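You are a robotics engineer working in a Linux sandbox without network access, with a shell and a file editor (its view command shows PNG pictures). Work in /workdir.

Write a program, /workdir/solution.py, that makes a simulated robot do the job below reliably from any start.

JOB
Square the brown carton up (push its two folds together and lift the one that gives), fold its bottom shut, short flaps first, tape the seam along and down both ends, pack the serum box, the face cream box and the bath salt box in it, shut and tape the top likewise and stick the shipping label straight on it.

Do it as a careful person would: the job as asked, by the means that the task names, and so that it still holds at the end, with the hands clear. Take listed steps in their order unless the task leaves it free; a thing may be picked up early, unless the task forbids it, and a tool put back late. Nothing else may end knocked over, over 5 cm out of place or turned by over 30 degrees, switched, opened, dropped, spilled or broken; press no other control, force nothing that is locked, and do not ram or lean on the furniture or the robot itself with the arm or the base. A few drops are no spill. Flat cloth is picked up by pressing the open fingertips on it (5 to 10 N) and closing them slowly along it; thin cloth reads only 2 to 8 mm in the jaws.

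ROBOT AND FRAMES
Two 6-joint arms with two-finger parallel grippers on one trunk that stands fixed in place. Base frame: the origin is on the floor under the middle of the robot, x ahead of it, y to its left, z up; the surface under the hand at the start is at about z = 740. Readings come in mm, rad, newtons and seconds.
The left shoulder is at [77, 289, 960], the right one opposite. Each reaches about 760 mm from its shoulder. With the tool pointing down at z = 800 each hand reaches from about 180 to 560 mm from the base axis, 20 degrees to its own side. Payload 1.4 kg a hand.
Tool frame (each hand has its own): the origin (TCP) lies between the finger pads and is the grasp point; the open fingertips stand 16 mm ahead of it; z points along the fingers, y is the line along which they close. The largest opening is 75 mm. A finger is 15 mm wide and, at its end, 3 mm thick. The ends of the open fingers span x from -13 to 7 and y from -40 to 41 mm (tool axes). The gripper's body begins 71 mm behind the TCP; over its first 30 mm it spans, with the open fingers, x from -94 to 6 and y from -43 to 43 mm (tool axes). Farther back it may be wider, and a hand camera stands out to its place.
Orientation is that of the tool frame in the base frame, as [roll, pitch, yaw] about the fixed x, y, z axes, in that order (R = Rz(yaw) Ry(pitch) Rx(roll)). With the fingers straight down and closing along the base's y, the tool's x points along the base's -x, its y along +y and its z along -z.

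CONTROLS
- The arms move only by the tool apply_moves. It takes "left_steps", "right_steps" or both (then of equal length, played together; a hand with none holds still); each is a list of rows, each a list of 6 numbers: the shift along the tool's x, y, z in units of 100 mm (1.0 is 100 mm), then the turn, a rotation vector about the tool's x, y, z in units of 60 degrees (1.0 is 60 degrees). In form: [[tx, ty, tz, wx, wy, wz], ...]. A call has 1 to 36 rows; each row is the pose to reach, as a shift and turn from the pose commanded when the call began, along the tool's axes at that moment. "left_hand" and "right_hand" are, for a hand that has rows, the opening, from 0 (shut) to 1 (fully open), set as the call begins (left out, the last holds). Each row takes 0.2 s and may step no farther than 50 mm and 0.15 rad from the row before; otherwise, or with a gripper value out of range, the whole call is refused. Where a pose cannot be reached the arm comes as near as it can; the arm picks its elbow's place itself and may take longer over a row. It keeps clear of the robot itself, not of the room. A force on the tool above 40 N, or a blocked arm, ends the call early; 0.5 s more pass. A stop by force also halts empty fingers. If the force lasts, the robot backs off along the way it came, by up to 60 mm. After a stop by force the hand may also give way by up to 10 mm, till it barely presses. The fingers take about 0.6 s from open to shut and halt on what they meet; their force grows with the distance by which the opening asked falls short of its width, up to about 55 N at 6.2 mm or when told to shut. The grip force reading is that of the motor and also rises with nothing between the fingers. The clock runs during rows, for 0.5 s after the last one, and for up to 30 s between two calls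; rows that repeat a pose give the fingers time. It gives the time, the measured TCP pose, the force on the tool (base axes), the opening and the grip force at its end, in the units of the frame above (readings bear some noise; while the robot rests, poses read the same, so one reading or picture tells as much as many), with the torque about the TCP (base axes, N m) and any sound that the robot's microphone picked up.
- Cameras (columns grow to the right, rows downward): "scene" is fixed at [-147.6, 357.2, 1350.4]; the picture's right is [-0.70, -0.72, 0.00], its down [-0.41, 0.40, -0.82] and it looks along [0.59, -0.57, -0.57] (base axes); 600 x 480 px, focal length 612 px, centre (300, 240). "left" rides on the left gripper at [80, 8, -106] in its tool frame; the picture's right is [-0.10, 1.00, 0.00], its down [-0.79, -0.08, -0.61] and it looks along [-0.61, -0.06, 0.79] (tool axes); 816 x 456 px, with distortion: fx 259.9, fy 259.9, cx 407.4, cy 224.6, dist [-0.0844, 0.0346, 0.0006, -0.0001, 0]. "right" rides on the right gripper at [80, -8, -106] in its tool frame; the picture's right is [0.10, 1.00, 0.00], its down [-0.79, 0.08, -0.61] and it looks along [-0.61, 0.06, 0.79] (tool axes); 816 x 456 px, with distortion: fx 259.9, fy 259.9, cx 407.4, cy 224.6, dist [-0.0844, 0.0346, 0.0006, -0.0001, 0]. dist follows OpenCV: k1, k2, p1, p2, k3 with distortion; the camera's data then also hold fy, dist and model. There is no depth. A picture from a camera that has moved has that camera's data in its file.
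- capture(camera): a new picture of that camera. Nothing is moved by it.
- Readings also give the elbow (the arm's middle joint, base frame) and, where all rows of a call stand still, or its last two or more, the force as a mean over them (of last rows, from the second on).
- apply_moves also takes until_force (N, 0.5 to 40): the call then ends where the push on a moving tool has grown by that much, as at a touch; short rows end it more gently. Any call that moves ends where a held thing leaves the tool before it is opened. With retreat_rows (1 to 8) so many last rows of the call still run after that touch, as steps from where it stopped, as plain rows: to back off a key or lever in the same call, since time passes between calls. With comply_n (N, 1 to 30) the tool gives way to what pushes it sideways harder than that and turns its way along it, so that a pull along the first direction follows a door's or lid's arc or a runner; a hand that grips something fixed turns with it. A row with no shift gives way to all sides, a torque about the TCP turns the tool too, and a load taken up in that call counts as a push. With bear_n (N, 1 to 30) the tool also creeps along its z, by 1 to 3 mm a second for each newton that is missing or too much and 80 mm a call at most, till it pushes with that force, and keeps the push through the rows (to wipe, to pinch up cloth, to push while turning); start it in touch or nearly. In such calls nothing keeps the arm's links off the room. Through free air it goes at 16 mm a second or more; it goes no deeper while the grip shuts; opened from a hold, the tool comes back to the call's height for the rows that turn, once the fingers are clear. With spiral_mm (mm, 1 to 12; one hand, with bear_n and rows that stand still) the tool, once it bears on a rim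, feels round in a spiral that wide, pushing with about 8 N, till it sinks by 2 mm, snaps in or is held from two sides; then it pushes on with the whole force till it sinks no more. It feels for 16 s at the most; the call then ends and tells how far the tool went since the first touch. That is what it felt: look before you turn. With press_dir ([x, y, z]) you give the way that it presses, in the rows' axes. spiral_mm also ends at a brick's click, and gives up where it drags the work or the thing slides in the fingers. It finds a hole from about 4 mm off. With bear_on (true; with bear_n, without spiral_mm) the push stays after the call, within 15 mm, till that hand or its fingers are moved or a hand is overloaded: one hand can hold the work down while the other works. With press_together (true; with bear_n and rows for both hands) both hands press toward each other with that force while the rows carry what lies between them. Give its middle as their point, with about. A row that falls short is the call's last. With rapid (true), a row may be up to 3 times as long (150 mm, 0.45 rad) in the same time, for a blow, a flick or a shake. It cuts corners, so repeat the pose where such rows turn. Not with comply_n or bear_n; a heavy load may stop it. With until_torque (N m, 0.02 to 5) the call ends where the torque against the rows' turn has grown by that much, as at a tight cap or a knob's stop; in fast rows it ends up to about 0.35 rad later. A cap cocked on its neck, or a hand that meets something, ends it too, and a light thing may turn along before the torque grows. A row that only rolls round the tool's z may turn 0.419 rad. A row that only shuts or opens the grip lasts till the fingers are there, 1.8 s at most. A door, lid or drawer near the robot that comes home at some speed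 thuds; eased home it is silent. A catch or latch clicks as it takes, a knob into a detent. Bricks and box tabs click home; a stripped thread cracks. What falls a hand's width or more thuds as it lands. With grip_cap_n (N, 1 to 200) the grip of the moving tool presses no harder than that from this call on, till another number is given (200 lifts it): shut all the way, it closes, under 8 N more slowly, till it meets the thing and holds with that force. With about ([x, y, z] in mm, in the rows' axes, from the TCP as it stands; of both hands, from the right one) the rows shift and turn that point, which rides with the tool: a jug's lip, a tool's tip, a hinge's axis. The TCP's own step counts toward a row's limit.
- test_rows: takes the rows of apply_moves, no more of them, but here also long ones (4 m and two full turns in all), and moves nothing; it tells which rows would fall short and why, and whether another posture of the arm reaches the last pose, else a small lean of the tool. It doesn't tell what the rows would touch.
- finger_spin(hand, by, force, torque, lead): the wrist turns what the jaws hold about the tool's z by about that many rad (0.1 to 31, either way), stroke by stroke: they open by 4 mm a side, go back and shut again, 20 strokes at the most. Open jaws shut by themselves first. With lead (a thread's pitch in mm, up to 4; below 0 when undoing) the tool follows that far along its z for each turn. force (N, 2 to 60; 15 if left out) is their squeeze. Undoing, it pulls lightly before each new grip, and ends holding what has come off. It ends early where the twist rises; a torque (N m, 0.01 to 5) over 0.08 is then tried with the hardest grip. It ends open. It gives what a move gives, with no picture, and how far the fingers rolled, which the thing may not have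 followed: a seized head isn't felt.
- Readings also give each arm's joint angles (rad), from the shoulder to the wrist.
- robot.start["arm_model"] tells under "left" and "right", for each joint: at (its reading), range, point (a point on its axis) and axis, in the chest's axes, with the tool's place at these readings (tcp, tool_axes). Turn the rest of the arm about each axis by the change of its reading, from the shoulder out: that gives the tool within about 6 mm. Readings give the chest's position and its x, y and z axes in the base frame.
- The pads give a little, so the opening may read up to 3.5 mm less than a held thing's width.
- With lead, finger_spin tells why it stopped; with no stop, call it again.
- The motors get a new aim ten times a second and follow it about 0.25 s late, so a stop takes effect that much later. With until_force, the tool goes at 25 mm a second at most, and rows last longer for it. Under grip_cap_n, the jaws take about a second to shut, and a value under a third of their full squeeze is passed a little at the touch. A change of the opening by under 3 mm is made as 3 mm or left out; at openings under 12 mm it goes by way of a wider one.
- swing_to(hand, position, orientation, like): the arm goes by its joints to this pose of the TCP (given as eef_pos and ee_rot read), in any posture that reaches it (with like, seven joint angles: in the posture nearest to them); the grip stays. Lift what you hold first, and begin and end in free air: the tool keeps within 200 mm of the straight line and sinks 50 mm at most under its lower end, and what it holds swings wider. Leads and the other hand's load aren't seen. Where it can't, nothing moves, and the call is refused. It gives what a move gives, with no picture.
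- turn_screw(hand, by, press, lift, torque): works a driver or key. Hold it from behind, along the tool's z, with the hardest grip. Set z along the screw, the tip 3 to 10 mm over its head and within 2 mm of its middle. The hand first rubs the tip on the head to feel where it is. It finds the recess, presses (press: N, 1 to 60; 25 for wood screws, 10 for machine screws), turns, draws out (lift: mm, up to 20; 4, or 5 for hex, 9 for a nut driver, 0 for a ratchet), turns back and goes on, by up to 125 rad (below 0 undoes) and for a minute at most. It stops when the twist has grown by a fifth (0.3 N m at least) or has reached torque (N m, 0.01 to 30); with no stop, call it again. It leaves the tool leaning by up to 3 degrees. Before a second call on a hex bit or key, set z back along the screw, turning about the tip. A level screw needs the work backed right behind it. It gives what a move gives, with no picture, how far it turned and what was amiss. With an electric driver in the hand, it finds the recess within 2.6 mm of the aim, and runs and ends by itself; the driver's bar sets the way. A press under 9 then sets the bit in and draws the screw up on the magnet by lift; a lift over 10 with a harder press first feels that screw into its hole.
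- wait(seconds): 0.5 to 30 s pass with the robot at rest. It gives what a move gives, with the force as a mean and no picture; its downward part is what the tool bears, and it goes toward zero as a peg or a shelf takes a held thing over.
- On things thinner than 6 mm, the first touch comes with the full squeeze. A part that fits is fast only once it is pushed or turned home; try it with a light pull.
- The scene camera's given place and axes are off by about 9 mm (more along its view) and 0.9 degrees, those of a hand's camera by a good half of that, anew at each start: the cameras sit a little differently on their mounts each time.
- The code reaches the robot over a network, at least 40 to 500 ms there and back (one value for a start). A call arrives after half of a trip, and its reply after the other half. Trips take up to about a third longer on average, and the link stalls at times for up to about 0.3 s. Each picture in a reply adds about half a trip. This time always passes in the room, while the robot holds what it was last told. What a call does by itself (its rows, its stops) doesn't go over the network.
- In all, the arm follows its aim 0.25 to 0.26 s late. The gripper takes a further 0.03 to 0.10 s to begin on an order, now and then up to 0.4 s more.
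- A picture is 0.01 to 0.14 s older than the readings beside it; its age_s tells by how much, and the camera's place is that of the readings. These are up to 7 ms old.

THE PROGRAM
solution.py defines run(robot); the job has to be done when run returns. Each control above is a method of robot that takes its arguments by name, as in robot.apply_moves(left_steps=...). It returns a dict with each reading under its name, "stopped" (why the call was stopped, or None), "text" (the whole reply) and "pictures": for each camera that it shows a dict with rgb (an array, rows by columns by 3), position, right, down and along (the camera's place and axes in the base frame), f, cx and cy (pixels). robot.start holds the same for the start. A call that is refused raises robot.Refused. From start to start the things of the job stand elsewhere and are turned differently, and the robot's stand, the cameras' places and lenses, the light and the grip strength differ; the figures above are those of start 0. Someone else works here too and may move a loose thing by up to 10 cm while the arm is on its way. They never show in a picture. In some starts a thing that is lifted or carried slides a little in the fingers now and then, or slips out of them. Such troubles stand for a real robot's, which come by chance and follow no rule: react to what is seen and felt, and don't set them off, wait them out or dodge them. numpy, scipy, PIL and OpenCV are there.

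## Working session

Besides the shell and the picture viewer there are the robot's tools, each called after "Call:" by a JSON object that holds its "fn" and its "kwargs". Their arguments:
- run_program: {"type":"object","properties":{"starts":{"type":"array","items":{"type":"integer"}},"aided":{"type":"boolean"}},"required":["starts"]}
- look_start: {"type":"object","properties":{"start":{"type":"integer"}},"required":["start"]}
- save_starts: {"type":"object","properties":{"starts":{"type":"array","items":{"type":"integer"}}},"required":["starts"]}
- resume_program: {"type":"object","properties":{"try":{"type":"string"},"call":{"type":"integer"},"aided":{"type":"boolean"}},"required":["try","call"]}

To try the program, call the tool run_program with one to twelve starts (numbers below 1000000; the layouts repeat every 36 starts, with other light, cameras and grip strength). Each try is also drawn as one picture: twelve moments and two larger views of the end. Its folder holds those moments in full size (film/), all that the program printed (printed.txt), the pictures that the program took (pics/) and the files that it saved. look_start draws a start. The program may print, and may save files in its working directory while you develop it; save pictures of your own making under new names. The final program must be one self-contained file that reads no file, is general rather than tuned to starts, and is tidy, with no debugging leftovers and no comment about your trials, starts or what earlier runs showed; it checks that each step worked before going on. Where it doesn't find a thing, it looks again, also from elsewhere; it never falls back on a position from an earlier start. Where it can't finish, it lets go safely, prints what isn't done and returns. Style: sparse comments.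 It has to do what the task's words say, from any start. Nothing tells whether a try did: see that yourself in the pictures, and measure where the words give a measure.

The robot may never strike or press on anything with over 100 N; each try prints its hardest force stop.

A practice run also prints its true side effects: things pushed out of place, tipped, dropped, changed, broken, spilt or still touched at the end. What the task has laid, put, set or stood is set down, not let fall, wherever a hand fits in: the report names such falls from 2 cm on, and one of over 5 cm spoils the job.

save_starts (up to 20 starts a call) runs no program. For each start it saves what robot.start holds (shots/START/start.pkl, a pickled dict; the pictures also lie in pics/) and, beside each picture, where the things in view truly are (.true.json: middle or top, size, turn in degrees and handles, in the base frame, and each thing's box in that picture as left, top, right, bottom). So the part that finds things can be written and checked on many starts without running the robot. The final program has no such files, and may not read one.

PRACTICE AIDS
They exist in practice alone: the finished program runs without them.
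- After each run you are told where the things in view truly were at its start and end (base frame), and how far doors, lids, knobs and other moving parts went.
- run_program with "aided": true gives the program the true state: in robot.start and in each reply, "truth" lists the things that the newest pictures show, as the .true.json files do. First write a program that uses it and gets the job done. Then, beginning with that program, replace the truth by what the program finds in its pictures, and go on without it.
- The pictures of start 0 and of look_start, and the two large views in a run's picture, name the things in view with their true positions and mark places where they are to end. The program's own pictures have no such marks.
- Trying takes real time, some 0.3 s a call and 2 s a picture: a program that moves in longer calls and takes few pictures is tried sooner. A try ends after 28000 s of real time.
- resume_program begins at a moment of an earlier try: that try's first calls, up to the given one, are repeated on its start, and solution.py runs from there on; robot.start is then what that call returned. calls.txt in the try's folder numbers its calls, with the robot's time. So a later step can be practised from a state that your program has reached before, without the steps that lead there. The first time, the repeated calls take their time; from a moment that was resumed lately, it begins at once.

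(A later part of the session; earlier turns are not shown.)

```bash
cd /workdir; cat lib/c_flaps.py lib/d_tape.py lib/e_look.py
```

```text
from b_motion import *


# ---------------------------------------------------------------- the carton

OPPOSITE = dict(L="R", R="L", F="B", B="F")
FOLDER = dict(L="left", B="left", R="right", F="right")


class Carton:
    """The carton standing on the table. Its upper flaps are L, R (short) and F, B (long); 0 is upright, 90 shut."""

    def __init__(self, centre, yaw, rim):
        self.centre, self.yaw, self.rim = np.array(centre[:2], float), yaw, rim
        self.angle = dict.fromkeys("LRFB", 0.0)

    @property
    def u(self):
        return heading(self.yaw)

    @property
    def v(self):
        return heading(self.yaw + 90)

    def point(self, u, v, up=0.0):
        return np.r_[self.centre, self.rim + up] + u * self.u + v * self.v

    def hinge(self, name):
        """Middle of the hinge, the way out, and half the hinge's length."""
        out, far, half = dict(L=(-self.u, 111.5, 73), R=(self.u, 111.5, 73), F=(-self.v, 76.5, 110), B=(self.v, 76.5, 110))[name]
        return self.point(0, 0) + far * out, out, half

    def flap_axes(self, name, angle):
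        """Direction from the hinge to the free edge, and the outer normal."""
        out, a = self.hinge(name)[1], np.radians(np.asarray(angle, float))[..., None]
        return np.cos(a) * Z - np.sin(a) * out, np.cos(a) * out + np.sin(a) * Z

    def flap(self, name, angle=None):
        at, _, half = self.hinge(name)
        d, n = self.flap_axes(name, self.angle[name] if angle is None else angle)
        return box(at + 37.5 * d, frame(n, d), [37.5, half, 2])

    def wall(self, name):
        at, out, half = self.hinge(name)
        height = (self.rim - TABLE) / 2
        return box(at - height * Z, frame(out, Z), [height, half + 2, 2])

    def parts(self, but=""):
        return [self.wall(k) for k in "LRFB" if k.lower() not in but] + [self.flap(k) for k in "LRFB" if k not in but]

    def bulk(self):
        top = self.rim + 75 * max(np.cos(np.radians(min(self.angle[k], 90))) for k in "LRFB")
        return [box(np.r_[self.centre, (top + TABLE) / 2], rot(Z, self.yaw), [113.5, 78.5, (top - TABLE) / 2])] + \
            [self.flap(k) for k in "LRFB" if self.angle[k] < -4]


def crease_moment(angle, half):
    """About what a flap takes to bend, in N mm."""
    return half * np.interp(angle, [0, 16, 50, 120], [0, 2.1, 3.0, 3.4])


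class Ways:
    """Candidate tool paths (candidates x keys) of one arm, scored by their worst margin; 1 is ample."""

    def __init__(self, arm, T, opening=0.0, held=True):
        q, room = arm.solve(T)
        keep = np.argsort(-room.min(1))[:max(int((room.min(1) > 0.08).sum()), 10)]
        self.arm, self.T, self.index = arm, T[keep], keep
        self.balls = arm.balls(q[keep], opening, held)
        self.margins = {"reach": room[keep].min(1) / 0.25, "trunk": clearance(self.balls[..., :-3, :], TRUNK).min(1) / 25}
        self.bonus = -0.12 * np.abs(q[keep, 0] - arm.aim).max(-1)

    def clear(self, name, boxes, mm, keys=slice(None), first=0):
        self.margins[name] = clearance(self.balls[:, keys, first:], boxes).min(1) / mm
        return self.prune()

    def slope(self, touched, keys, give=0.0):
        """The fingers have to stand off what their tips touch."""
        far = np.minimum(np.linalg.norm(hand_balls(0)[4:, :3] - TIP, axis=1), 70)
        gaps = [box_gap(self.balls[:, k, 4:4 + len(far)], *b) / far for k, b in zip(keys, touched)]
        self.margins["slope"] = (np.min(gaps, (0, 2)) + give) / 0.25
        return self.prune()

    def score(self):
        M = np.array(list(self.margins.values()))
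        return np.minimum(M.min(0), 1.3) + 0.2 * np.minimum(M, 2).mean(0) + self.bonus

    def prune(self, count=600):
        keep = np.argsort(-self.score())[:count]
        self.T, self.balls, self.index, self.bonus = self.T[keep], self.balls[keep], self.index[keep], self.bonus[keep]
        self.margins = {k: m[keep] for k, m in self.margins.items()}
        return self

    def margin(self, i=0):
        return min(m[i] for m in self.margins.values())


def best_pair(a, b, keys=(-1,)):
    """The best two ways of the two arms that keep apart."""
    ia, ib = (np.unique(np.geomspace(1, len(w.T), 36).astype(int) - 1) for w in (a, b))
    A, B = (w.balls[i][:, [min(k, w.T.shape[1] - 1) for k in keys], ::2] for w, i in ((a, ia), (b, ib)))
    gap = np.array([ball_gap(one, B).min(1) for one in A])
    sa, sb = a.score()[ia][:, None], b.score()[ib][None]
    i, j = np.unravel_index(np.argmax(np.minimum(np.minimum(sa, sb), (gap - 15) / 22) + 0.3 * (sa + sb)), gap.shape)
    if DEBUG: print('   pair gap', gap[i, j].round(), [{k: round(float(m[n]), 1) for k, m in w.margins.items()} for w, n in ((a, ia[i]), (b, ib[j]))])
    return a.T[ia[i]], b.T[ib[j]]

DEBUG = True
POINTING = orientations(-Z, 96)


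def fingertip_paths(points, normals, turns=None, facing=0.15):
    """Poses of shut fingers whose tips touch a surface at the points, in all orientations that face it."""
    R = POINTING[:, None] if turns is None else (turns[:, None] @ POINTING[None, :, None]).reshape(-1, len(points), 3, 3)
    R = np.broadcast_to(R, (len(R), len(points), 3, 3))
    R = R[(dot(R[..., 2], normals) < -facing).all(1)]
    tips = TIP_CORNERS @ np.swapaxes(R, -1, -2)
    middle = tips.mean(2)
    sunk = dot(tips, normals[:, None]).min(-1) - dot(middle, normals)
    return pose(points - middle - sunk[..., None] * normals, R)


class Folder(Mover):
    things = {}

    def room(self, *but):
        return TOP + [b for name, b in self.things.items() if name not in but]

    def spread(self, carton, angle=-28.0):
        """Bends both long flaps outward, so that the short ones pass between them."""
        ways, angles = {}, np.array([0.0, 0.0, angle])
        for name in "BF":
            at, out, _ = carton.hinge(name)
            d, n = carton.flap_axes(name, angles)
            T = fingertip_paths(at + 56 * d - 2 * n, -n, facing=-0.25)
            T[:, 0, :3, 3] += 36 * Z - 18 * out
            w = Ways(self.arms[FOLDER[name]], T).slope([carton.flap(name, a) for a in angles[1:]], (1, 2), 0.3)
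            ways[name] = w.clear("carton", carton.parts(name), 15).clear("room", self.room(), 25)
        paths = dict(zip("BF", best_pair(ways["B"], ways["F"], (0, 1))))
        self.travel(self.room() + carton.bulk(), dict.fromkeys(HANDS, 0), **{FOLDER[k]: T[0] for k, T in paths.items()})
        out = {k: carton.hinge(k)[1] for k in paths}
        self.go(mm=14, hold=3, **{FOLDER[k]: [shifted(T[0], -36 * Z), T[1], (T[2], 4.5 * out[k])] for k, T in paths.items()})
        self.show('spread')
        self.go(**{FOLDER[k]: [shifted(T[1], -10 * out[k]), T[0]] for k, T in paths.items()})
        carton.angle.update(F=0.3 * angle, B=0.3 * angle)

    def bend(self, carton, paths, angles, force, step, mm=14.0):
        """Bends two opposite flaps along paths, in steps that take up what the soft arms lag."""
        now, force = dict.fromkeys(paths, angles[0]), dict.fromkeys(paths, force)
        normal = lambda k, angle: carton.flap_axes(k, angle)[1]
        for _ in range(12):
            least = min(now.values())
            if least > angles[-1] - 6:
                return
            target = min(least + step(least), angles[-1])
            at = np.interp(target, angles, np.arange(len(angles)) - 1e-6)
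            aims = {k: blend(T[int(at)], T[int(at) + 1], at % 1) for k, T in paths.items()}
            self.go(mm=mm, **{FOLDER[k]: (T, -force[k] * normal(k, (target + now[k]) / 2)) for k, T in aims.items()})
            for k, T in aims.items():
                arm = self.arms[FOLDER[k]]
                now[k] = target - np.degrees((put(arm.at, TIP) - put(T, TIP)) @ normal(k, target) / 60)
                force[k] = np.clip(-arm.exerted() @ normal(k, now[k]) + 0.5, 3, 11)
            self.show(f"{target:.0f} "+str({k:(round(now[k]),round(float(force[k]),1)) for k in now}))
        raise Failed("the flaps do not bend")

    def fold_long(self, carton):
        """Both hands crease the long flaps together, so that their pushes balance."""
        angles = np.array([-3.0, 15, 30, 45, 65, 88])
        aside = dict(B=[-22, -22, -22, -22, -25, -30], F=[-16, -16, -16, -16, -13, -8])
        ways = {}
        for name in "BF":
            at, out, _ = carton.hinge(name)
            d, n = carton.flap_axes(name, angles)
            turns = rot(np.cross(out, Z), np.array([0.1, 0.25, 0.4])[:, None] * (angles - angles[-1]))
            w = Ways(self.arms[FOLDER[name]], fingertip_paths(at + np.outer(aside[name], carton.u) + 61 * d + 2 * n, n, turns, 0.05))
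            w.bonus -= 0.6 * np.maximum(-w.T[:, 1, :3, 2] @ out - 0.45, 0)
            w.slope([carton.flap(name, a) for a in angles], range(len(angles)))
            ways[name] = w.clear("carton", carton.parts("BF"), 12, first=4).clear("room", self.room(), 25, [0, -1])
        paths = dict(zip("BF", best_pair(ways["B"], ways["F"], (-3, -1))))
        self.travel(self.room() + carton.bulk(), dict.fromkeys(HANDS, 0),
                    **{FOLDER[k]: shifted(T[0], 30 * carton.hinge(k)[1]) for k, T in paths.items()})
        self.go(mm=14, **{FOLDER[k]: T[0] for k, T in paths.items()})
        self.bend(carton, paths, angles, 4.5, lambda a: 16 + max(a - 35, 0) / 2)
        self.go(**{FOLDER[k]: [T[4], T[3], shifted(T[2], 35 * Z)] for k, T in paths.items()})
        carton.angle.update(F=45.0, B=45.0)

    def fold_short(self, carton):
        """Each open hand bends a short flap in with its inner finger, then pinches it toward its wall."""
        angles = np.array([0.0, 25, 50, 75, 100, 128])
        grid = np.array(list(itertools.product((0, 12, 24, 36), (0, 8, 16), (-12, -6, 0, 6, 12), (-14, 0, 14), (-34, -24))), float)
        first, final, pitch, twist, aside = grid.T
        ways, push = {}, {}
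        for name in "LR":
            at, out, _ = carton.hinge(name)
            d, n = carton.flap_axes(name, angles)
            lean = first[:, None] + (final - first)[:, None] * angles / angles[-1]
            R = rot(Z, twist)[:, None] @ rot(np.cross(Z, out), lean) @ rot(out, pitch)[:, None] @ frame(-Z, -carton.v)
            outward = np.sign(R[0, 0, :, 1] @ out)
            tips = np.tile(at + 58 * d + 3.5 * n, (len(grid), 1, 1))
            tips[:, -1] = at - 18 * out - 45 * Z - 29 * outward * R[:, -1, :, 1]
            T = pose(tips + aside[:, None, None] * carton.v - R @ (TIP - 39 * outward * Y), R)
            w = Ways(self.arms[FOLDER[name]], T, 75)
            w.bonus -= 0.01 * (np.abs(twist) + final)[w.index]
            ways[name] = w.clear("flaps", [carton.flap(k, -12) for k in "FB"], 14).clear("room", self.room(), 25, [0, -1])
            push[name] = -n * np.interp(angles, [0, 25, 128], [0, 3.2, 4.5])[:, None]
        paths = dict(zip("LR", best_pair(ways["L"], ways["R"], (-3, -2))))
        away = {k: carton.flap_axes(k, angles[0])[1] for k in paths}
        self.travel(self.room() + carton.bulk(), dict.fromkeys(HANDS, 75), **{FOLDER[k]: shifted(T[0], 22 * away[k]) for k, T in paths.items()})
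        self.go(mm=12, **{FOLDER[k]: list(zip(T, push[k])) for k, T in paths.items()})
        self.show('in')
        self.go(grips=dict.fromkeys(HANDS, 20), hold=6, options=dict(grip_cap_n=200), **{FOLDER[k]: (T[-1], -3 * Z) for k, T in paths.items()})
        self.show('pinched'); self.snap('scene'); self.tell()
        self.go(grips=dict.fromkeys(HANDS, 75), **{FOLDER[k]: [T[-1], T[-1], T[-1], T[-2], shifted(T[1], 40 * Z)] for k, T in paths.items()})
        carton.angle.update(L=91.0, R=91.0)
from c_flaps import *


# ---------------------------------------------------------------- the tape gun

ROLLER, ROLLER_RADIUS = np.array([141.5, -50.5, 29.0]), 12.0
GUN_BALLS = np.array([[141.5, -50.5, 29, 24], [118, -26, 29, 26], [36.5, 9, 29, 56], [-45, -17, 29, 21], [-90, -17, 29, 21], [-138, -17, 29, 21]])


def gun_grasp(flipped, along=-55.0, tilt=15.0):
    R = rot(Y, -tilt) @ frame(-Z, -X)
    return pose([along, -17, 22], R @ rot(Z, 180 * flipped))


def gun_at(roller, way, pitch):
    """The gun's pose with its handle raised by pitch degrees from the way that it travels."""
    b = np.radians(np.asarray(pitch, float))[..., None]
    R = frame(np.cross(Z, way), -np.cos(b) * way - np.sin(b) * Z)
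    return pose(roller - R @ ROLLER, R)


class Taper(Folder):
    def take_gun(self, gun, grasp, boxes):
        T = gun @ grasp
        self.travel(self.room() + boxes, dict(right=62), right=shifted(T, -75 * T[:3, 2]))
        del self.things["gun"]
        self.go(mm=25, right=T)
        self.go(grips=dict(right=0), hold=3, options=dict(grip_cap_n=200))
        self.grasp = grasp
        D = inv(grasp)
        self.right.hold(np.c_[put(D, GUN_BALLS[:, :3]), GUN_BALLS[:, 3]], 5.0, put(D, [10, 0, 25]), put(D, ROLLER))
        self.go(mm=25, right=shifted(T, 90 * Z))

    def put_gun(self, gun, boxes):
        T = gun @ self.grasp
        self.travel(boxes, right=shifted(T, 70 * Z))
        self.go(mm=14, hold=1, right=[shifted(T, 12 * Z), (T, -2 * Z)])
        self.right.release()
        self.go(rows=2, right=T)
        self.go(grips=dict(right=62), hold=2)
        self.go(right=shifted(T, -75 * T[:3, 2]))
        self.things["gun"] = gun @ pose([0, 0, 30]), np.array([155.0, 65, 30])

    def gun_balls(self, poses):
        return self.right.balls(self.right.solve(np.array(poses))[0])

    def hold_shut(self, carton, run):
        """The left hand presses both long flaps down, a finger on each, clear of the gun's run."""
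        grid = np.array(list(itertools.product((1, -1), (20, 30, 40, 50), (-6, 0, 6), (-12, 0, 12))), float)
        flip, lean, side, twist = grid.T
        R = rot(Z, twist) @ rot(-carton.v, lean) @ rot(carton.u, side) @ frame(-Z, flip[:, None] * carton.u)
        w = Ways(self.left, pose(carton.point(-68, 0) + np.array([62, 5])[:, None] * Z - (R @ TIP)[:, None], R[:, None]), 30)
        w.bonus -= (0.04 * np.abs(side) + 0.02 * np.abs(twist) + 0.01 * lean)[w.index]
        w.margins["gun"] = np.min([ball_gap(w.balls[:, 1], one) for one in self.gun_balls(run)], 0) / 45
        above, down = w.clear("room", self.room(), 25).T[0]
        if DEBUG: print('   hold', grid[w.index[0]], {k: round(float(m[0]), 1) for k, m in w.margins.items()})
        self.travel(self.room() + carton.bulk(), dict(left=72), left=above)
        self.go(mm=10, left=[(blend(above, down, 0.4), -4 * Z), (down, -12 * Z)])
        self.go(grips=dict(left=26), hold=2, left=(down, -14 * Z))
        carton.angle.update(F=90.0, B=90.0)

    def beside(self, carton, run):
        """Where the left hand can press on the far flap while the gun passes through the poses of run."""
        T = np.concatenate([fingertip_paths(carton.point(u, 57, 3)[None], Z[None], facing=0.6) for u in (-75, -45, -15)])
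        w = Ways(self.left, T)
        w.margins["gun"] = np.min([ball_gap(w.balls[:, 0], one) for one in self.gun_balls(run)], 0) / 32
        w.bonus += -0.5 * w.T[:, 0, 2, 2] - 0.3 * apart(w.T[:, 0], self.left.goal)[1]
        w.slope([carton.flap("B")], [0]).clear("room", self.room(), 25)
        if DEBUG: print('   beside', {k: round(float(m[0]), 1) for k, m in w.margins.items()}, (np.c_[carton.u, carton.v, Z].T @ np.c_[w.T[0, 0, :3, 2], w.T[0, 0, :3, 3] - carton.point(0, 0)]).round(2).tolist())
        return w.T[0, 0]

    def tape_run(self, carton, grasp):
        """The roller's way in legs of (along the carton, height over the rim, pitch, push along, push down)."""
        legs = dict(near=[(160, -58, 85, 0, 0)],
                    up=[(130, -58, 85, 0, 0), (125.5, -58, 85, -5, 0), (125.5, -58, 85, -5, 0), (125.5, -5, 85, -4.5, -1)],
                    over=[(124, 9, 85, -3, -1.5), (119, 18, 85, -1, -1), (106, 18, 85, -0.5, 0), (100, 15, 85, -0.5, 5), (45, 15, 88, -0.5, 8)],
                    along=[(-30, 15, 70, 0, 8), (-100, 15, 44, 0, 7), (-110, 15, 42, 0, 5), (-120, 15, 42, -1, 2.5), (-132, 13, 42, -1, 0)],
                    off=[(-133, -8, 41, 0, 0)],
                    down=[(-125.5, -8, 41, 4.5, 0), (-125.5, -8, 41, 4.5, 0), (-125.5, -70, 41, 4.5, 0)],
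                    cut=[(-125.5, up, pitch, 4.5, 0) for up, pitch in ((-70, 50), (-70, 55), (-69, 59), (-66, 62), (-60, 65))],
                    away=[(-165, -50, 55, 0, 0)])
        return {k: [(gun_at(carton.point(u, 0, up), -carton.u, pitch) @ grasp, along * carton.u - down * Z) for u, up, pitch, along, down in leg]
                for k, leg in legs.items()}

    def tape(self, carton):
        run = self.tape_run(carton, self.grasp)
        poses = lambda *legs: [T for leg in legs for T, _ in run[leg]]
        self.hold_shut(carton, poses("up", "over"))
        self.travel(self.room() + carton.bulk(), right=poses("near")[0]); self.roller(carton)
        for leg in ("up", "over"):
            self.go(mm=10, right=run[leg]); self.show(leg); self.roller(carton)
        press, T = self.beside(carton, poses("over")[-1:] + poses("along", "down", "cut")), self.left.goal
        self.go(mm=10, left=[T, shifted(T, 22 * Z)])
        self.go(grips=dict(left=0), left=shifted(press, 22 * Z))
        self.go(mm=10, rows=2, left=[press, (press, -12 * Z)]); self.show('beside'); self.snap('scene'); self.tell()
        for leg in ("along", "off", "down"):
            self.go(mm=10, right=run[leg]); self.show(leg); self.roller(carton)
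        self.heard = ""
        for key in run["cut"]:
            self.go(right=key); self.roller(carton)
            if "snap" in self.heard:
                break
        self.go(mm=14, right=run["away"])
        self.go(left=[press, shifted(press, 35 * Z)])
from d_tape import *

GAZE = unit([-0.3, 0.0, 0.95])


class Looker(Taper):
    def viewpoint(self, hand, target, side, boxes, spread=25, far=(200, 260, 330)):
        arm = self.arms[hand]
        R = POINTING[dot(POINTING @ GAZE, -unit(side)) > np.cos(np.radians(spread))]
        T = np.concatenate([pose(target - R @ (d * GAZE + [80, 0, -106]), R) for d in far])
        w = Ways(arm, T[:, None], arm.width)
        w.bonus += 2 * dot(w.T[:, 0, :3, :3] @ GAZE, -unit(side))
        other = self.arms[OTHER[hand]]
        w.margins["other"] = ball_gap(w.balls[:, 0], other.balls(other.aim)) / 50
        w.clear("room", boxes, 30)
        if DEBUG: print('   view', {k: round(float(m[0]), 1) for k, m in w.margins.items()})
        return w.T[0, 0]
```

```bash
cd /workdir; cat lib/f_turn.py lib/g_pack.py lib/dev.py; cat solution.py; cat /tmp/d.py
```

```text
from e_look import *

CORNERS = np.array([[x, y, z] for x in (-113.5, 113.5) for y in (-78.5, 78.5) for z in (-54, 126)])


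def rolled(yaw, roll):
    """The carton's axes; at a roll of 90 it stands bottom up, at 180 it lies open to the robot."""
    return rot(heading(yaw), -roll) @ np.column_stack([heading(yaw), -Z, heading(yaw + 90)])


def resting(corners, R):
    return TABLE - (corners @ R.T)[:, 2].min()


class Turner(Looker):
    def lay_ways(self, carton, centre, yaw):
        pivot = np.array([0.0, 50.0, 6.0])
        end = centre + (rolled(yaw, 180) @ pivot)[:2]
        places = [(carton.centre + (rolled(carton.yaw, 90) @ pivot)[:2], carton.yaw, 90, 0)]
        places += [(end + s * heading(yaw + 90)[:2], yaw, roll, push)
                   for roll, s, push in ((90, -105, 0), (108, -105, 0.3), (128, -58, 1), (150, 8, 1), (165, 12, 0.3), (180, 0, 0.3))]
        P = np.array([np.r_[p, resting(CORNERS - pivot, rolled(y, roll))] for p, y, roll, _ in places])
        yaws, rolls, push = np.array([p[1:] for p in places], float).T
        walls = [box(p + rolled(y, r) @ ([0, 0, 36] - pivot), rolled(y, r), [113.5, 85, 95]) for p, y, r in zip(P, yaws, rolls)]
        along = np.interp(rolls, [90, 140, 180], [-0.6, 0.4, 0])
        turns = np.array([rot(Z, k * (yaws - yaw)) @ rot(heading(yaw), -a * along) for k in (1, 0.6) for a in (0, 20, 40)])
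        ways = {}
        for h in HANDS:
            n = -SIDE[h] * heading(yaws)
            w = Ways(self.arms[h], fingertip_paths(P + 113.5 * n, n, turns, 0.2))
            w.margins["corner"] = np.abs(dot(w.T[..., :3, 1], n)).min(1) / 0.4
            w.bonus += 0.6 * rotvec(w.T[:, 1, :3, :3] @ np.swapaxes(w.T[:, 3, :3, :3], 1, 2)) @ heading(yaw)
            ways[h] = w.slope(walls, range(len(P))).clear("room", self.room(), 20)
        return ways, yaws, push

    def lay_over(self, carton, centre, yaw, squeeze=5.0):
        """Pinches both end walls and rolls the carton away from the robot onto its side."""
        ways, yaws, push = self.lay_ways(carton, centre, yaw)
        paths = {h: w.T[0] for h, w in ways.items()}
        if DEBUG: print('   turn', [({k: round(float(m[0]), 1) for k, m in w.margins.items()}, round(np.degrees(apart(w.T[0,1],w.T[0,3])[1]))) for w in ways.values()])
        out = {h: -SIDE[h] * heading(yaws) for h in HANDS}
        self.travel(self.room() + carton.bulk(), dict.fromkeys(HANDS, 0), **{h: shifted(T[0], 30 * out[h][0]) for h, T in paths.items()})
        self.go(mm=12, **{h: shifted(T[0], 3 * out[h][0]) for h, T in paths.items()})
        keys = {h: [(T, -squeeze * n - p * Z) for T, n, p in zip(paths[h], out[h], push)] for h in HANDS}
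        self.go(rows=4, hold=1, **{h: k[0] for h, k in keys.items()}); self.show('pinch')
        self.go(mm=16, hold=1, **{h: k[1:] for h, k in keys.items()}); self.show('lying'); self.tips()
        self.go(rows=3, **{h: [T[-1], shifted(T[-1], 30 * out[h][-1] + 10 * Z)] for h, T in paths.items()})

    def tip_ways(self, centre, yaw, goal, depth):
        grid = np.array(list(itertools.product((8, 16, 24), (-30, -15, 0, 15, 30), (1, -1), (-15, 0, 15))), float)
        first, skew, flip, aside = grid[grid[:, 1] * grid[:, 2] >= -15].T
        corners, keys = CORNERS * [1, 1, 0] + np.outer(np.where(CORNERS[:, 2] > 0, 126, -depth), Z), []
        for roll, share, lift in ((0, 1, 0), (15, 0.7, 0), (35, 0.3, 10), (60, 0.1, 12), (88, -0.25, 14), (90, -0.25, -2)):
            y = yaw + (goal.yaw - yaw) * roll / 90
            K = rolled(y, 180 + roll)
            H = rot(heading(y), -share * first) @ K
            middle = np.r_[centre + (goal.centre - centre) * roll / 90, resting(corners, K) + lift]
            R = rot(H[:, :, 1], skew) @ frame(-H[:, :, 2], -flip[:, None] * H[:, :, 0])
            hinge = middle + K @ [0, 76.75, 50.5] + np.outer(aside, K[:, 0])
            if not keys:
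                keys += [pose(hinge + 58 * K[:, 2] + back * R[:, :, 2], R) for back in (-60, 0)]
            keys.append(pose(hinge + 58 * rot(heading(y), -0.7 * share * first) @ K[:, 2], R))
        w = Ways(self.right, np.stack(keys, 1), 40)
        w.bonus -= (0.015 * first + 0.005 * np.abs(skew) + 0.005 * np.abs(aside))[w.index]
        return w.clear("room", self.room(), 25)

    def tip_up(self, centre, yaw, goal, depth):
        """Takes the lying carton by its upper flap and stands it up at goal, that flap on top."""
        w = self.tip_ways(centre, yaw, goal, depth)
        if DEBUG: print('   tip', {k: round(float(m[0]), 1) for k, m in w.margins.items()}, w.T[0, 0, :3, :3].round(1).T.tolist())
        T = list(w.T[0])
        K = rolled(yaw, 180)
        lying = box(np.r_[centre, TABLE + 78.5] + K[:, 2] * (126 - depth) / 2, K, [113.5, 78.5, (126 + depth) / 2])
        self.travel(self.room() + [lying], dict(right=46), left=self.rest("left"), right=T[0])
        self.go(mm=15, right=T[1])
        self.go(rows=3, hold=1, grips=dict(right=0), options=dict(grip_cap_n=25), right=[T[1], T[2]]); self.show('gripped')
        self.go(mm=16, rad=0.08, hold=1, right=T[3:]); self.show('stands')
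        self.go(grips=dict(right=40), hold=3, options=dict(grip_cap_n=200))
        self.go(mm=20, right=shifted(T[-1], 65 * Z))

    def rest(self, hand):
        return pose([300, 380 * SIDE[hand], 980], frame(unit([0.2, 0, -1]), -X))
from f_turn import *


# ---------------------------------------------------------------- the boxes

SIZES = {"serum box": np.array([110.0, 38, 38]), "bath salt box": np.array([85.0, 50, 32]), "face cream box": np.array([56.0, 56, 41])}
PACKED = {"serum box": (41, 0, 17), "bath salt box": (-13, 0, 0), "face cream box": (-13, 32, 0)}
FLOOR = TABLE + 7


def box_grasps(size, tilts, leans=(0,), offsets=(0,)):
    """Tool poses round the box's middle, closing across its width."""
    turns = (0, 90, 180, 270) if size[0] == size[1] else (0, 180)
    grid = np.array(list(itertools.product(turns, tilts, leans, offsets)), float)
    turn, tilt, lean, offset = grid.T
    T = pose(np.outer(offset, X) + (size[2] / 2 - 5) * Z, rot(X, lean) @ rot(Y, tilt) @ frame(-Z, X))
    return pose(R=rot(Z, turn)) @ T, grid


def box_balls(size):
    r = min(size[1], size[2]) / 2
    return np.array([[x, y, 0, r * 1.15] for x in np.linspace(-1, 1, 3) * (size[0] / 2 - r) for y in (r - size[1] / 2, size[1] / 2 - r)])


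class Packer(Turner):
    def pick_ways(self, hand, name, at, G, boxes):
        T = (at @ G).reshape(-1, 4, 4)
        w = Ways(self.arms[hand], np.stack([T @ pose([0, 0, -55]), T], 1), min(SIZES[name][1] + 24, 75))
        return w.clear("room", boxes, 10)

    def packing(self, name, carton):
        """Grasps of a box and, for each, the right hand's best way down into the carton."""
        size, (v, under, lean) = SIZES[name], PACKED[name]
        G, grid = box_grasps(size, (-10, -5, 0, 5, 10), offsets=(-8, 0, 8))
        keys = []
        for height, across, tilt in ((948, 4, 20), (900, 0.3 * v + 6, 12), (850, 0.7 * v + 4, max(lean, 4)), (FLOOR + under + 22, v, lean), (FLOOR + under, v, lean)):
            R = rot(carton.u, tilt) @ rot(Z, carton.yaw)
            keys.append(pose(np.r_[carton.point(0, across)[:2], height + np.abs(R[2]) @ size / 2], R))
        forward = pose(R=rot(Z, -grid[:, 0])) @ G
        paths = np.array(keys)[None] @ pose(R=rot(Z, 180)) @ forward[:, None]
        w = Ways(self.right, paths, size[1] + 9).clear("carton", carton.parts(), 7)
        w.bonus = -0.01 * np.abs(grid[w.index][:, [1, 3]]).sum(1)
        return G[w.index], w

    def pack_plan(self, name, at, carton, packing):
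        G, into = packing
        w = self.pick_ways("right", name, at, G, self.room(name) + carton.bulk())
        w.margins["into"] = 1.3 + 2 * (into.score()[w.index] - into.score().max())
        w.prune()
        return w.margin(), G[w.index[0]], into.T[w.index[0]]

    def stage_plan(self, name, at, carton, packing):
        """A grasp and a free spot from which the right hand can pack the box."""
        size, boxes = SIZES[name], self.room(name) + carton.bulk()
        spots = np.array(list(itertools.product(np.arange(self.edge + 55, 520, 30), np.arange(-90, 150, 30), range(0, 180, 30))), float)
        spots = pose(np.c_[spots[:, :2], np.full(len(spots), TABLE + size[2] / 2)], rot(Z, spots[:, 2]))
        B = box_balls(size)
        outline = np.concatenate([spots[:, None, :3, 3] + spun(spots[:, None], B[:, :3]), np.tile(B[:, 3:], (len(spots), 1, 1))], -1)
        spots = spots[clearance(outline, boxes[1:]) > 18]
        G = packing[0][packing[1].score() > packing[1].score().max() - 0.02][:4]
        w = self.pick_ways("right", name, spots[:, None], G, boxes)
        w.bonus[:] = 0
        order = np.argsort(-w.score())
        index, first = np.unique(w.index[order] // len(G), return_index=True)
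        good = np.argsort(first)[:40]
        spots, worth = spots[index[good]], np.array([w.margin(i) for i in order[first[good]]])
        best = None
        for hand in HANDS:
            G, grid = box_grasps(size, (0, 15, 30, 45), (-12, 0, 12))
            w = self.pick_ways(hand, name, at, G, boxes)
            w.bonus = -(0.004 * grid[w.index, 1] + 0.03 * np.abs(grid[w.index, 2]))
            w.prune(8)
            level = (pose(R=rot(Z, grid[:, 0])) @ pose(R=rot(X, -grid[:, 2])) @ pose(R=rot(Z, -grid[:, 0])))[w.index]
            held = pose(G[w.index, :3, 3], (level @ G[w.index])[:, :3, :3])
            ends = np.concatenate([spots, spots @ pose(R=rot(Z, 180))])
            down = self.pick_ways(hand, name, ends[:, None], held, boxes)
            i, j = np.divmod(down.index, len(held))
            down.margins.update(pick=w.score()[j] - 0.3, next=np.tile(worth, 2)[i])
            down.bonus = w.bonus[j] - 0.0005 * apart(ends[i], at)[0]
            down.prune()
            i, j = divmod(down.index[0], len(held))
            if best is None or down.score()[0] > best[0]:
                best = down.score()[0], hand, G[w.index[j]], ends[i], down.T[0]
                if DEBUG: print('   stage', hand, grid[w.index[j]], ends[i][:2, 3], {k: round(float(m[0]), 1) for k, m in down.margins.items()})
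        return best[1:]

    def pack(self, name, carton):
        packing = self.packing(name, carton)
        at = self.locate(name)
        margin, grasp, path = self.pack_plan(name, at, carton, packing)
        if DEBUG: print('   pack', name, margin, {k: round(float(m[0]), 1) for k, m in packing[1].margins.items()})
        if margin < 0.6:
            hand, grasp, spot, path = self.stage_plan(name, at, carton, packing)
            self.travel(self.room() + carton.bulk(), **{OTHER[hand]: self.rest(OTHER[hand])})
            self.pick(hand, name, at, grasp, self.room(name) + carton.bulk())
            self.travel(self.room() + carton.bulk(), **{hand: shifted(path[1], 45 * Z)})
            self.let_go(hand, name, [path[0], shifted(path[1], 14 * Z), path[1]], 24)
            self.things[name] = spot, SIZES[name] / 2
            self.travel(self.room() + carton.bulk(), left=self.rest("left"))
            at = self.locate(name)
            margin, grasp, path = self.pack_plan(name, at, carton, packing)
        self.pick("right", name, at, grasp, self.room(name) + carton.bulk())
        self.travel(self.room() + carton.bulk(), right=path[0])
        self.let_go("right", name, path, 9)

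    def pick(self, hand, name, at, grasp, boxes):
        arm, size, T = self.arms[hand], SIZES[name], at @ grasp
        self.travel(boxes + [self.things[name]], {hand: min(size[1] + 24, 75)}, **{hand: T @ pose([0, 0, -55])})
        self.go(mm=20, **{hand: T})
        self.go(grips={hand: 0}, hold=6, options=dict(grip_cap_n=10)); self.show('grip')
        B, D = box_balls(size), inv(grasp)
        arm.hold(np.c_[put(D, B[:, :3]), B[:, 3]], 1.0, D[:3, 3])
        arm.width = size[1]
        del self.things[name]
        self.go(mm=25, **{hand: shifted(T, 50 * Z)}); self.show('lifted')

    def let_go(self, hand, name, path, spare):
        self.go(mm=16, **{hand: list(path[1:-1])})
        self.go(mm=8, hold=1, **{hand: (path[-1], -2 * Z)}); self.show('down')
        self.arms[hand].release()
        self.go(grips={hand: min(SIZES[name][1] + spare, 75)}, hold=3, options=dict(grip_cap_n=200), **{hand: path[-1]})
        self.go(mm=22, **{hand: list(path[-2::-1])})
"""Development-only helpers: fixed calibration, state saving, printing."""
import sys, pickle, time
sys.path.insert(0,'/workdir/w'); sys.path.insert(0,'/workdir/src')
from b_motion import *
class Dev:
    def setup(self,state=None,old=False):
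        import cal19
        self.n=0; self.truth={t['name']:t for t in self.robot.start.get('truth',[])}
        if state and not old:
            d=pickle.load(open('/workdir/runs/'+state+'.pkl','rb')); self.__dict__.update(d); return self
        for h,a in self.arms.items(): a.base,a.offset,a.mount=cal19.BASE[h],cal19.OFF[h],cal19.MNT[h]
        if state:
            s=pickle.load(open('/workdir/runs/'+state+'.pkl','rb')); self.n=s['n']; self.note(s['last']); self.t=s['last']['t']
            for h,a in self.arms.items():
                a.command,a.aim,a.play,a.push=s['cmd'][h],a.solve(s['goal'][h])[0],s['play'][h],s['load'][h][:3]; a.width=a.opening
                a.weight,a.centre=s['carry'][h]
        return self
    def call(self,name,**args):
        r=super().call(name,**args); self.n+=1; self.t=r.get('t')
        if r.get('truth'): self.truth={t['name']:t for t in r['truth']}
        extra=[l for l in r['text'].split('\n') if l and not l.startswith(('left_','right_','chest','t:')) and 'allow a turn' not in l and name!='capture']
        if r['stopped'] or extra: print('   #',self.n,r['stopped'],[e[:200] for e in extra])
        self.force={h:np.array(r.get(h+'_mean force',r.get(h+'_contact_force',[0,0,0]))) for h in HANDS}
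        self.save(); return r
    def play(self,*a,**k):
        r=super().play(*a,**k); self.save(); return r
    def save(self):
        pickle.dump({k:v for k,v in self.__dict__.items() if k not in('robot',)},open(f'state{self.n}.pkl','wb'))
    def snap(self,cam):
        r=self.call('capture',camera=cam); pickle.dump(dict(r=r,q={h:a.q for h,a in self.arms.items()}),open(f'log{self.n}.pkl','wb')); return r['pictures'][cam]
    def show(self,tag=''):
        s=f'[{self.n}] t={self.t} {tag}'
        for h,a in self.arms.items():
            s+=f' | {h[0]} p={np.round(a.at[:3,3]).astype(int).tolist()} e={np.round(a.at[:3,3]-a.goal[:3,3]).astype(int).tolist()}/{np.degrees(apart(a.at,a.goal)[1]):.0f} W={np.round(a.exerted()).astype(int).tolist()} o={a.opening}'
        print(s.replace(', ',','))
    def tell(self):
        s=''
        for k,t in sorted(self.truth.items()):
            if 'now' in t: s+=''.join(w[0] for w in k.split()[2:])+f"={t['now']:.0f} "
            elif k in('brown carton','red tape gun'): s+=f"{k.split()[-1]} {[int(x) for x in t['centre']]} yaw {t['yaw']:.0f} tilt {t['tilt']} "
        print('    ',s)
    def roller(s,c):
        d=put(s.right.at,s.right.lever)-c.point(0,0); G=s.right.at@inv(s.grasp); print('     roller u,v,up',round(d@c.u),round(d@c.v),round(d[2]),'beta',round(np.degrees(np.arctan2(-G[2,0],G[:3,0]@c.u))))
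    def swing(s,h,T):
        a=s.arms[h]; q=a.solve(T)[0]; C=fk(h,q)
        s.call('swing_to',hand=h,position=C[:3,3].tolist(),orientation=Rotation.from_matrix(C[:3,:3]).as_euler('xyz').tolist())
        a.command,a.aim,a.push,a.play=C,q,NO_FORCE,np.zeros(6); s.save()
    def tips(s):
        s.snap('scene'); t=s.truth
        if 'brown carton left wall' not in t or 'brown carton right wall' not in t: return s.tell()
        l,r=t['brown carton left wall'],t['brown carton right wall']; c=(np.array(l['centre'])+r['centre'])/2; x=unit(np.array(r['centre'])-l['centre'])
        z=unit(l['axis']); f=[k for k in t if 'top flap' in k][0]; z=z*np.sign(z@(np.array(t[f]['centre'])-c)); K=pose(c,frame(z,x))
        print('     tips',[put(inv(K)@a.at,TIP).round().astype(int).tolist() for a in s.arms.values()],'top dir',z.round(2))
    def locate(s,name):
        s.snap('scene'); s.__dict__.setdefault('seen',{}); s.seen.update(s.truth)
        if name in s.truth and not isinstance(s,Dry):
            t=s.truth[name]; s.things[name]=box(t['centre'],rot(Z,t['yaw']),np.array(t['size'])/2)
        return s.things[name][0]
    def measure(s,c):
        s.snap('scene')
        if not isinstance(s,Dry): c.centre,c.yaw=s.where()
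        s.tell()
    def where(self):
        if 'brown carton inside' in self.truth: t=self.truth['brown carton inside']; return np.array(t['top'][:2],float),t['yaw']
        t=self.truth['brown carton']; return (np.array(t['centre'])+76.5*heading(t['yaw']+90))[:2],t['yaw']
class Stub:
    """kinematic stand-in for dry runs"""
    def __init__(s):
        s.start=pickle.load(open('/workdir/shots/19/start.pkl','rb')); s.rows=0
class Dry(Dev):
    """no robot: arms arrive where they're told"""
    rows=0
    def call(self,name,**args):
        if name=='apply_moves':
            k=max(len(v) for kk,v in args.items() if kk.endswith('_steps')); self.rows+=k; self.t=round((self.t or 0)+k*.2+.9,1); self.n+=1
            for a in self.arms.values(): a.q=a.aim
        return {'stopped':None,'text':'','pictures':{c:None for c in('left','right','scene')}}
    def save(self): pass
    def snap(self,cam): pass
    def tell(self): pass
    def tips(self): pass
import sys; sys.path.insert(0,'/workdir/lib')
from dev import *
from g_pack import *
class B(Dev,Packer): pass
def run(robot):
    b=B(robot).setup('065_start19/state214'); b.edge=195
    c=Carton((483,-167),-41,847)
    for n,p,y in (('bath salt box',(360,64,756),33),('serum box',(257,189,759),96),('face cream box',(382,232,760),-85)): b.things[n]=box(p,rot(Z,y),SIZES[n]/2)
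    for k in ('salt','serum','cream'): b.things.pop(k,None)
    b.things['feeder']=box([565,131,777],rot(Z,-88),[60,72,38])
    b.spread(c)
    b.travel(b.room()+c.bulk(),left=b.rest('left'))
    for n in SIZES:
        b.pack(n,c); b.snap('right'); print([(k,t['centre'],t['yaw'],t['tilt']) for k,t in b.truth.items() if k in SIZES]); b.measure(c)
    b.fold_short(c); b.measure(c)
    b.fold_long(c); b.measure(c)
    b.travel(b.room()+c.bulk(),left=b.rest('left'))
    b.take_gun(pose([403,-560,740],rot(Z,45)),gun_grasp(1),c.bulk())
    b.tape(c); b.measure(c)
import sys; sys.path.insert(0,'/workdir')
import solution as S
from solution import *
class D(Dry,*B.__bases__[1:]): pass
S.B=D; t=time.time(); run(Stub()); print(time.time()-t)
```

```bash
cd /workdir; tail -30 runs/067_start19/calls.txt | cut -c1-200; cat runs/067_start19/printed.txt | cut -c1-260 | tail -40; ls runs/067_start19 | head -80 | tr '\n' ' '
```

```text
256 518.1 s apply_moves
257 521.7 s apply_moves
258 523.2 s apply_moves
259 526.9 s apply_moves
260 528.3 s apply_moves
261 530.2 s apply_moves
262 531.4 s apply_moves
263 532.9 s apply_moves
264 534.6 s apply_moves
265 536.0 s apply_moves
266 538.7 s apply_moves
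267 539.0 s capture
268 542.8 s apply_moves
269 544.2 s apply_moves
270 547.9 s apply_moves
271 549.1 s apply_moves
272 552.2 s apply_moves
273 555.6 s apply_moves
274 557.2 s apply_moves
275 558.9 s apply_moves
276 562.0 s apply_moves
277 562.4 s capture
278 562.8 s capture
279 565.9 s apply_moves
280 571.8 s apply_moves
281 574.2 s apply_moves
282 574.6 s capture
283 576.3 s apply_moves
284 577.4 s swing_to
285 578.4 s swing_to
[247] t=500.7 lifted | l p=[298,379,981] e=[-2,-1,1]/0 W=[0,0,-1] o=62.3 | r p=[366,69,813] e=[-1,1,-4]/1 W=[0,0,1] o=49.3
[250] t=509.6 down | l p=[298,379,981] e=[-2,-1,1]/0 W=[0,0,-1] o=62.3 | r p=[481,-189,774] e=[1,-1,0]/1 W=[-1,0,-1] o=49.3
[('serum box', [509.0, -135.0, 766.0], -42.0, 0), ('face cream box', [382.0, 232.0, 760.0], -85.0, 0), ('bath salt box', [478.0, -184.0, 763.0], -41.0, 0)]
     carton [533, -115, 792] yaw -41 tilt 90 bbf=90 btf=-6 bw=92 fbf=90 ftf=-7 ltf=2 lw=88 rbf=90 rtf=-1 rw=88 
   pack face cream box -2.4507138341463452 {'reach': 1.6, 'trunk': 8.0, 'carton': 0.9}
   stage left [180.   0.   0.   0.] [310.  60.] {'reach': 2.6, 'trunk': 4.3, 'room': 2.0, 'pick': 1.4, 'next': 2.0}
[259] t=526.9 grip | l p=[380,232,773] e=[-2,0,-2]/1 W=[0,0,1] o=55.3 | r p=[296,-380,980] e=[-4,0,0]/1 W=[1,0,0] o=59.1
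[260] t=528.3 lifted | l p=[382,232,825] e=[0,0,0]/0 W=[0,0,0] o=55.3 | r p=[296,-381,980] e=[-4,-1,0]/1 W=[1,0,0] o=59.1
[263] t=532.9 down | l p=[307,61,773] e=[-3,1,-3]/0 W=[0,0,0] o=55.3 | r p=[295,-380,979] e=[-5,0,-1]/1 W=[1,0,0] o=59.1
[270] t=547.9 grip | l p=[299,379,980] e=[-1,-1,0]/0 W=[0,0,0] o=74.9 | r p=[313,65,772] e=[-2,-2,-3]/0 W=[0,0,2] o=54.9
[271] t=549.1 lifted | l p=[299,379,980] e=[-1,-1,0]/0 W=[0,0,0] o=74.9 | r p=[314,65,826] e=[-1,-2,0]/0 W=[0,0,0] o=54.9
[274] t=557.2 down | l p=[298,379,980] e=[-2,-1,0]/0 W=[0,0,0] o=74.9 | r p=[478,-189,808] e=[-3,-1,-7]/1 W=[0,0,0] o=54.9
[('serum box', [509.0, -135.0, 766.0], -42.0, 0), ('face cream box', [475.0, -185.0, 800.0], -132.0, 0), ('bath salt box', [478.0, -184.0, 763.0], -41.0, 0)]
     carton [533, -115, 792] yaw -41 tilt 90 bbf=90 btf=-6 bw=92 fbf=90 ftf=-7 lbf=90 ltf=2 lw=88 rbf=90 rtf=-1 rw=88 
   pair gap 78.0 [{'reach': 2.2, 'trunk': 8.0, 'flaps': 1.6, 'room': 1.9}, {'reach': -12.2, 'trunk': 8.0, 'flaps': -1.1, 'room': -0.5}]
[280] t=571.8 in | l p=[452,8,789] e=[-26,22,-26]/8 W=[0,0,0] o=74.9 | r p=[581,-169,842] e=[-8,-3,32]/1 W=[4,-2,-12] o=74.9
[281] t=574.2 pinched | l p=[463,-3,791] e=[-15,11,-23]/4 W=[-1,0,2] o=19.9 | r p=[581,-165,830] e=[-8,1,20]/2 W=[0,-1,-8] o=20.6
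     carton [568, -138, 792] yaw -33 tilt 83 bbf=90 btf=-9 bw=92 fbf=90 ftf=-36 lbf=90 ltf=1 lw=88 rbf=90 rtf=-1 rw=88 
   # 283 stopped in row 4 (right hand): the force on the tool passed its limit at 40 N (the readings are from after the stop); the commanded pose is now the measured one ['stops so far: 1, the hardest at 40 N', 'stopped in row 4 (right hand): the force on the 
   # 284 None ['stops so far: 1, the hardest at 40 N']
   # 285 None ['stops so far: 1, the hardest at 40 N']
Traceback (most recent call last):
  File "solution.py", line 15, in run
    b.fold_short(c); b.measure(c)
    ~~~~~~~~~~~~^^^
  File "/workdir/lib/c_flaps.py", line 213, in fold_short
    self.go(grips=dict.fromkeys(HANDS, 75), **{FOLDER[k]: [T[-1], T[-1], T[-1], T[-2], shifted(T[1], 40 * Z)] for k, T in paths.items()})
    ~~~~~~~^^^^^^^^^^^^^^^^^^^^^^^^^^^^^^^^^^^^^^^^^^^^^^^^^^^^^^^^^^^^^^^^^^^^^^^^^^^^^^^^^^^^^^^^^^^^^^^^^^^^^^^^^^^^^^^^^^^^^^^^^^^^^^
  File "/workdir/lib/b_motion.py", line 159, in go
    self.play(paths, grips, hold, **(options or {}))
    ~~~~~~~~~^^^^^^^^^^^^^^^^^^^^^^^^^^^^^^^^^^^^^^^
  File "/workdir/lib/dev.py", line 26, in play
    r=super().play(*a,**k); self.save(); return r
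  File "/workdir/lib/b_motion.py", line 134, in play
    raise Stopped(reply["stopped"] or "a pose is out of reach")
b_motion.Stopped: stopped in row 4 (right hand): the force on the tool passed its limit at 40 N (the readings are from after the stop); the commanded pose is now the measured one
calls.txt film film.png log219.pkl log231.pkl log241.pkl log242.pkl log243.pkl log253.pkl log254.pkl log255.pkl log267.pkl log277.pkl log278.pkl log282.pkl pics printed.txt solution.py state215.pkl state216.pkl state217.pkl state218.pkl state219.pkl state220.pkl state221.pkl state222.pkl state223.pkl state224.pkl state225.pkl state226.pkl state227.pkl state228.pkl state229.pkl state230.pkl state231.pkl state232.pkl state233.pkl state234.pkl state235.pkl state236.pkl state237.pkl state238.pkl state239.pkl state240.pkl state241.pkl state242.pkl state243.pkl state244.pkl state245.pkl state246.pkl state247.pkl state248.pkl state249.pkl state250.pkl state251.pkl state252.pkl state253.pkl state254.pkl state255.pkl state256.pkl state257.pkl state258.pkl state259.pkl state260.pkl state261.pkl state262.pkl state263.pkl state264.pkl state265.pkl state266.pkl state267.pkl state268.pkl state269.pkl state270.pkl state271.pkl state272.pkl state273.pkl state274.pkl state275.pkl state276.pkl 
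```

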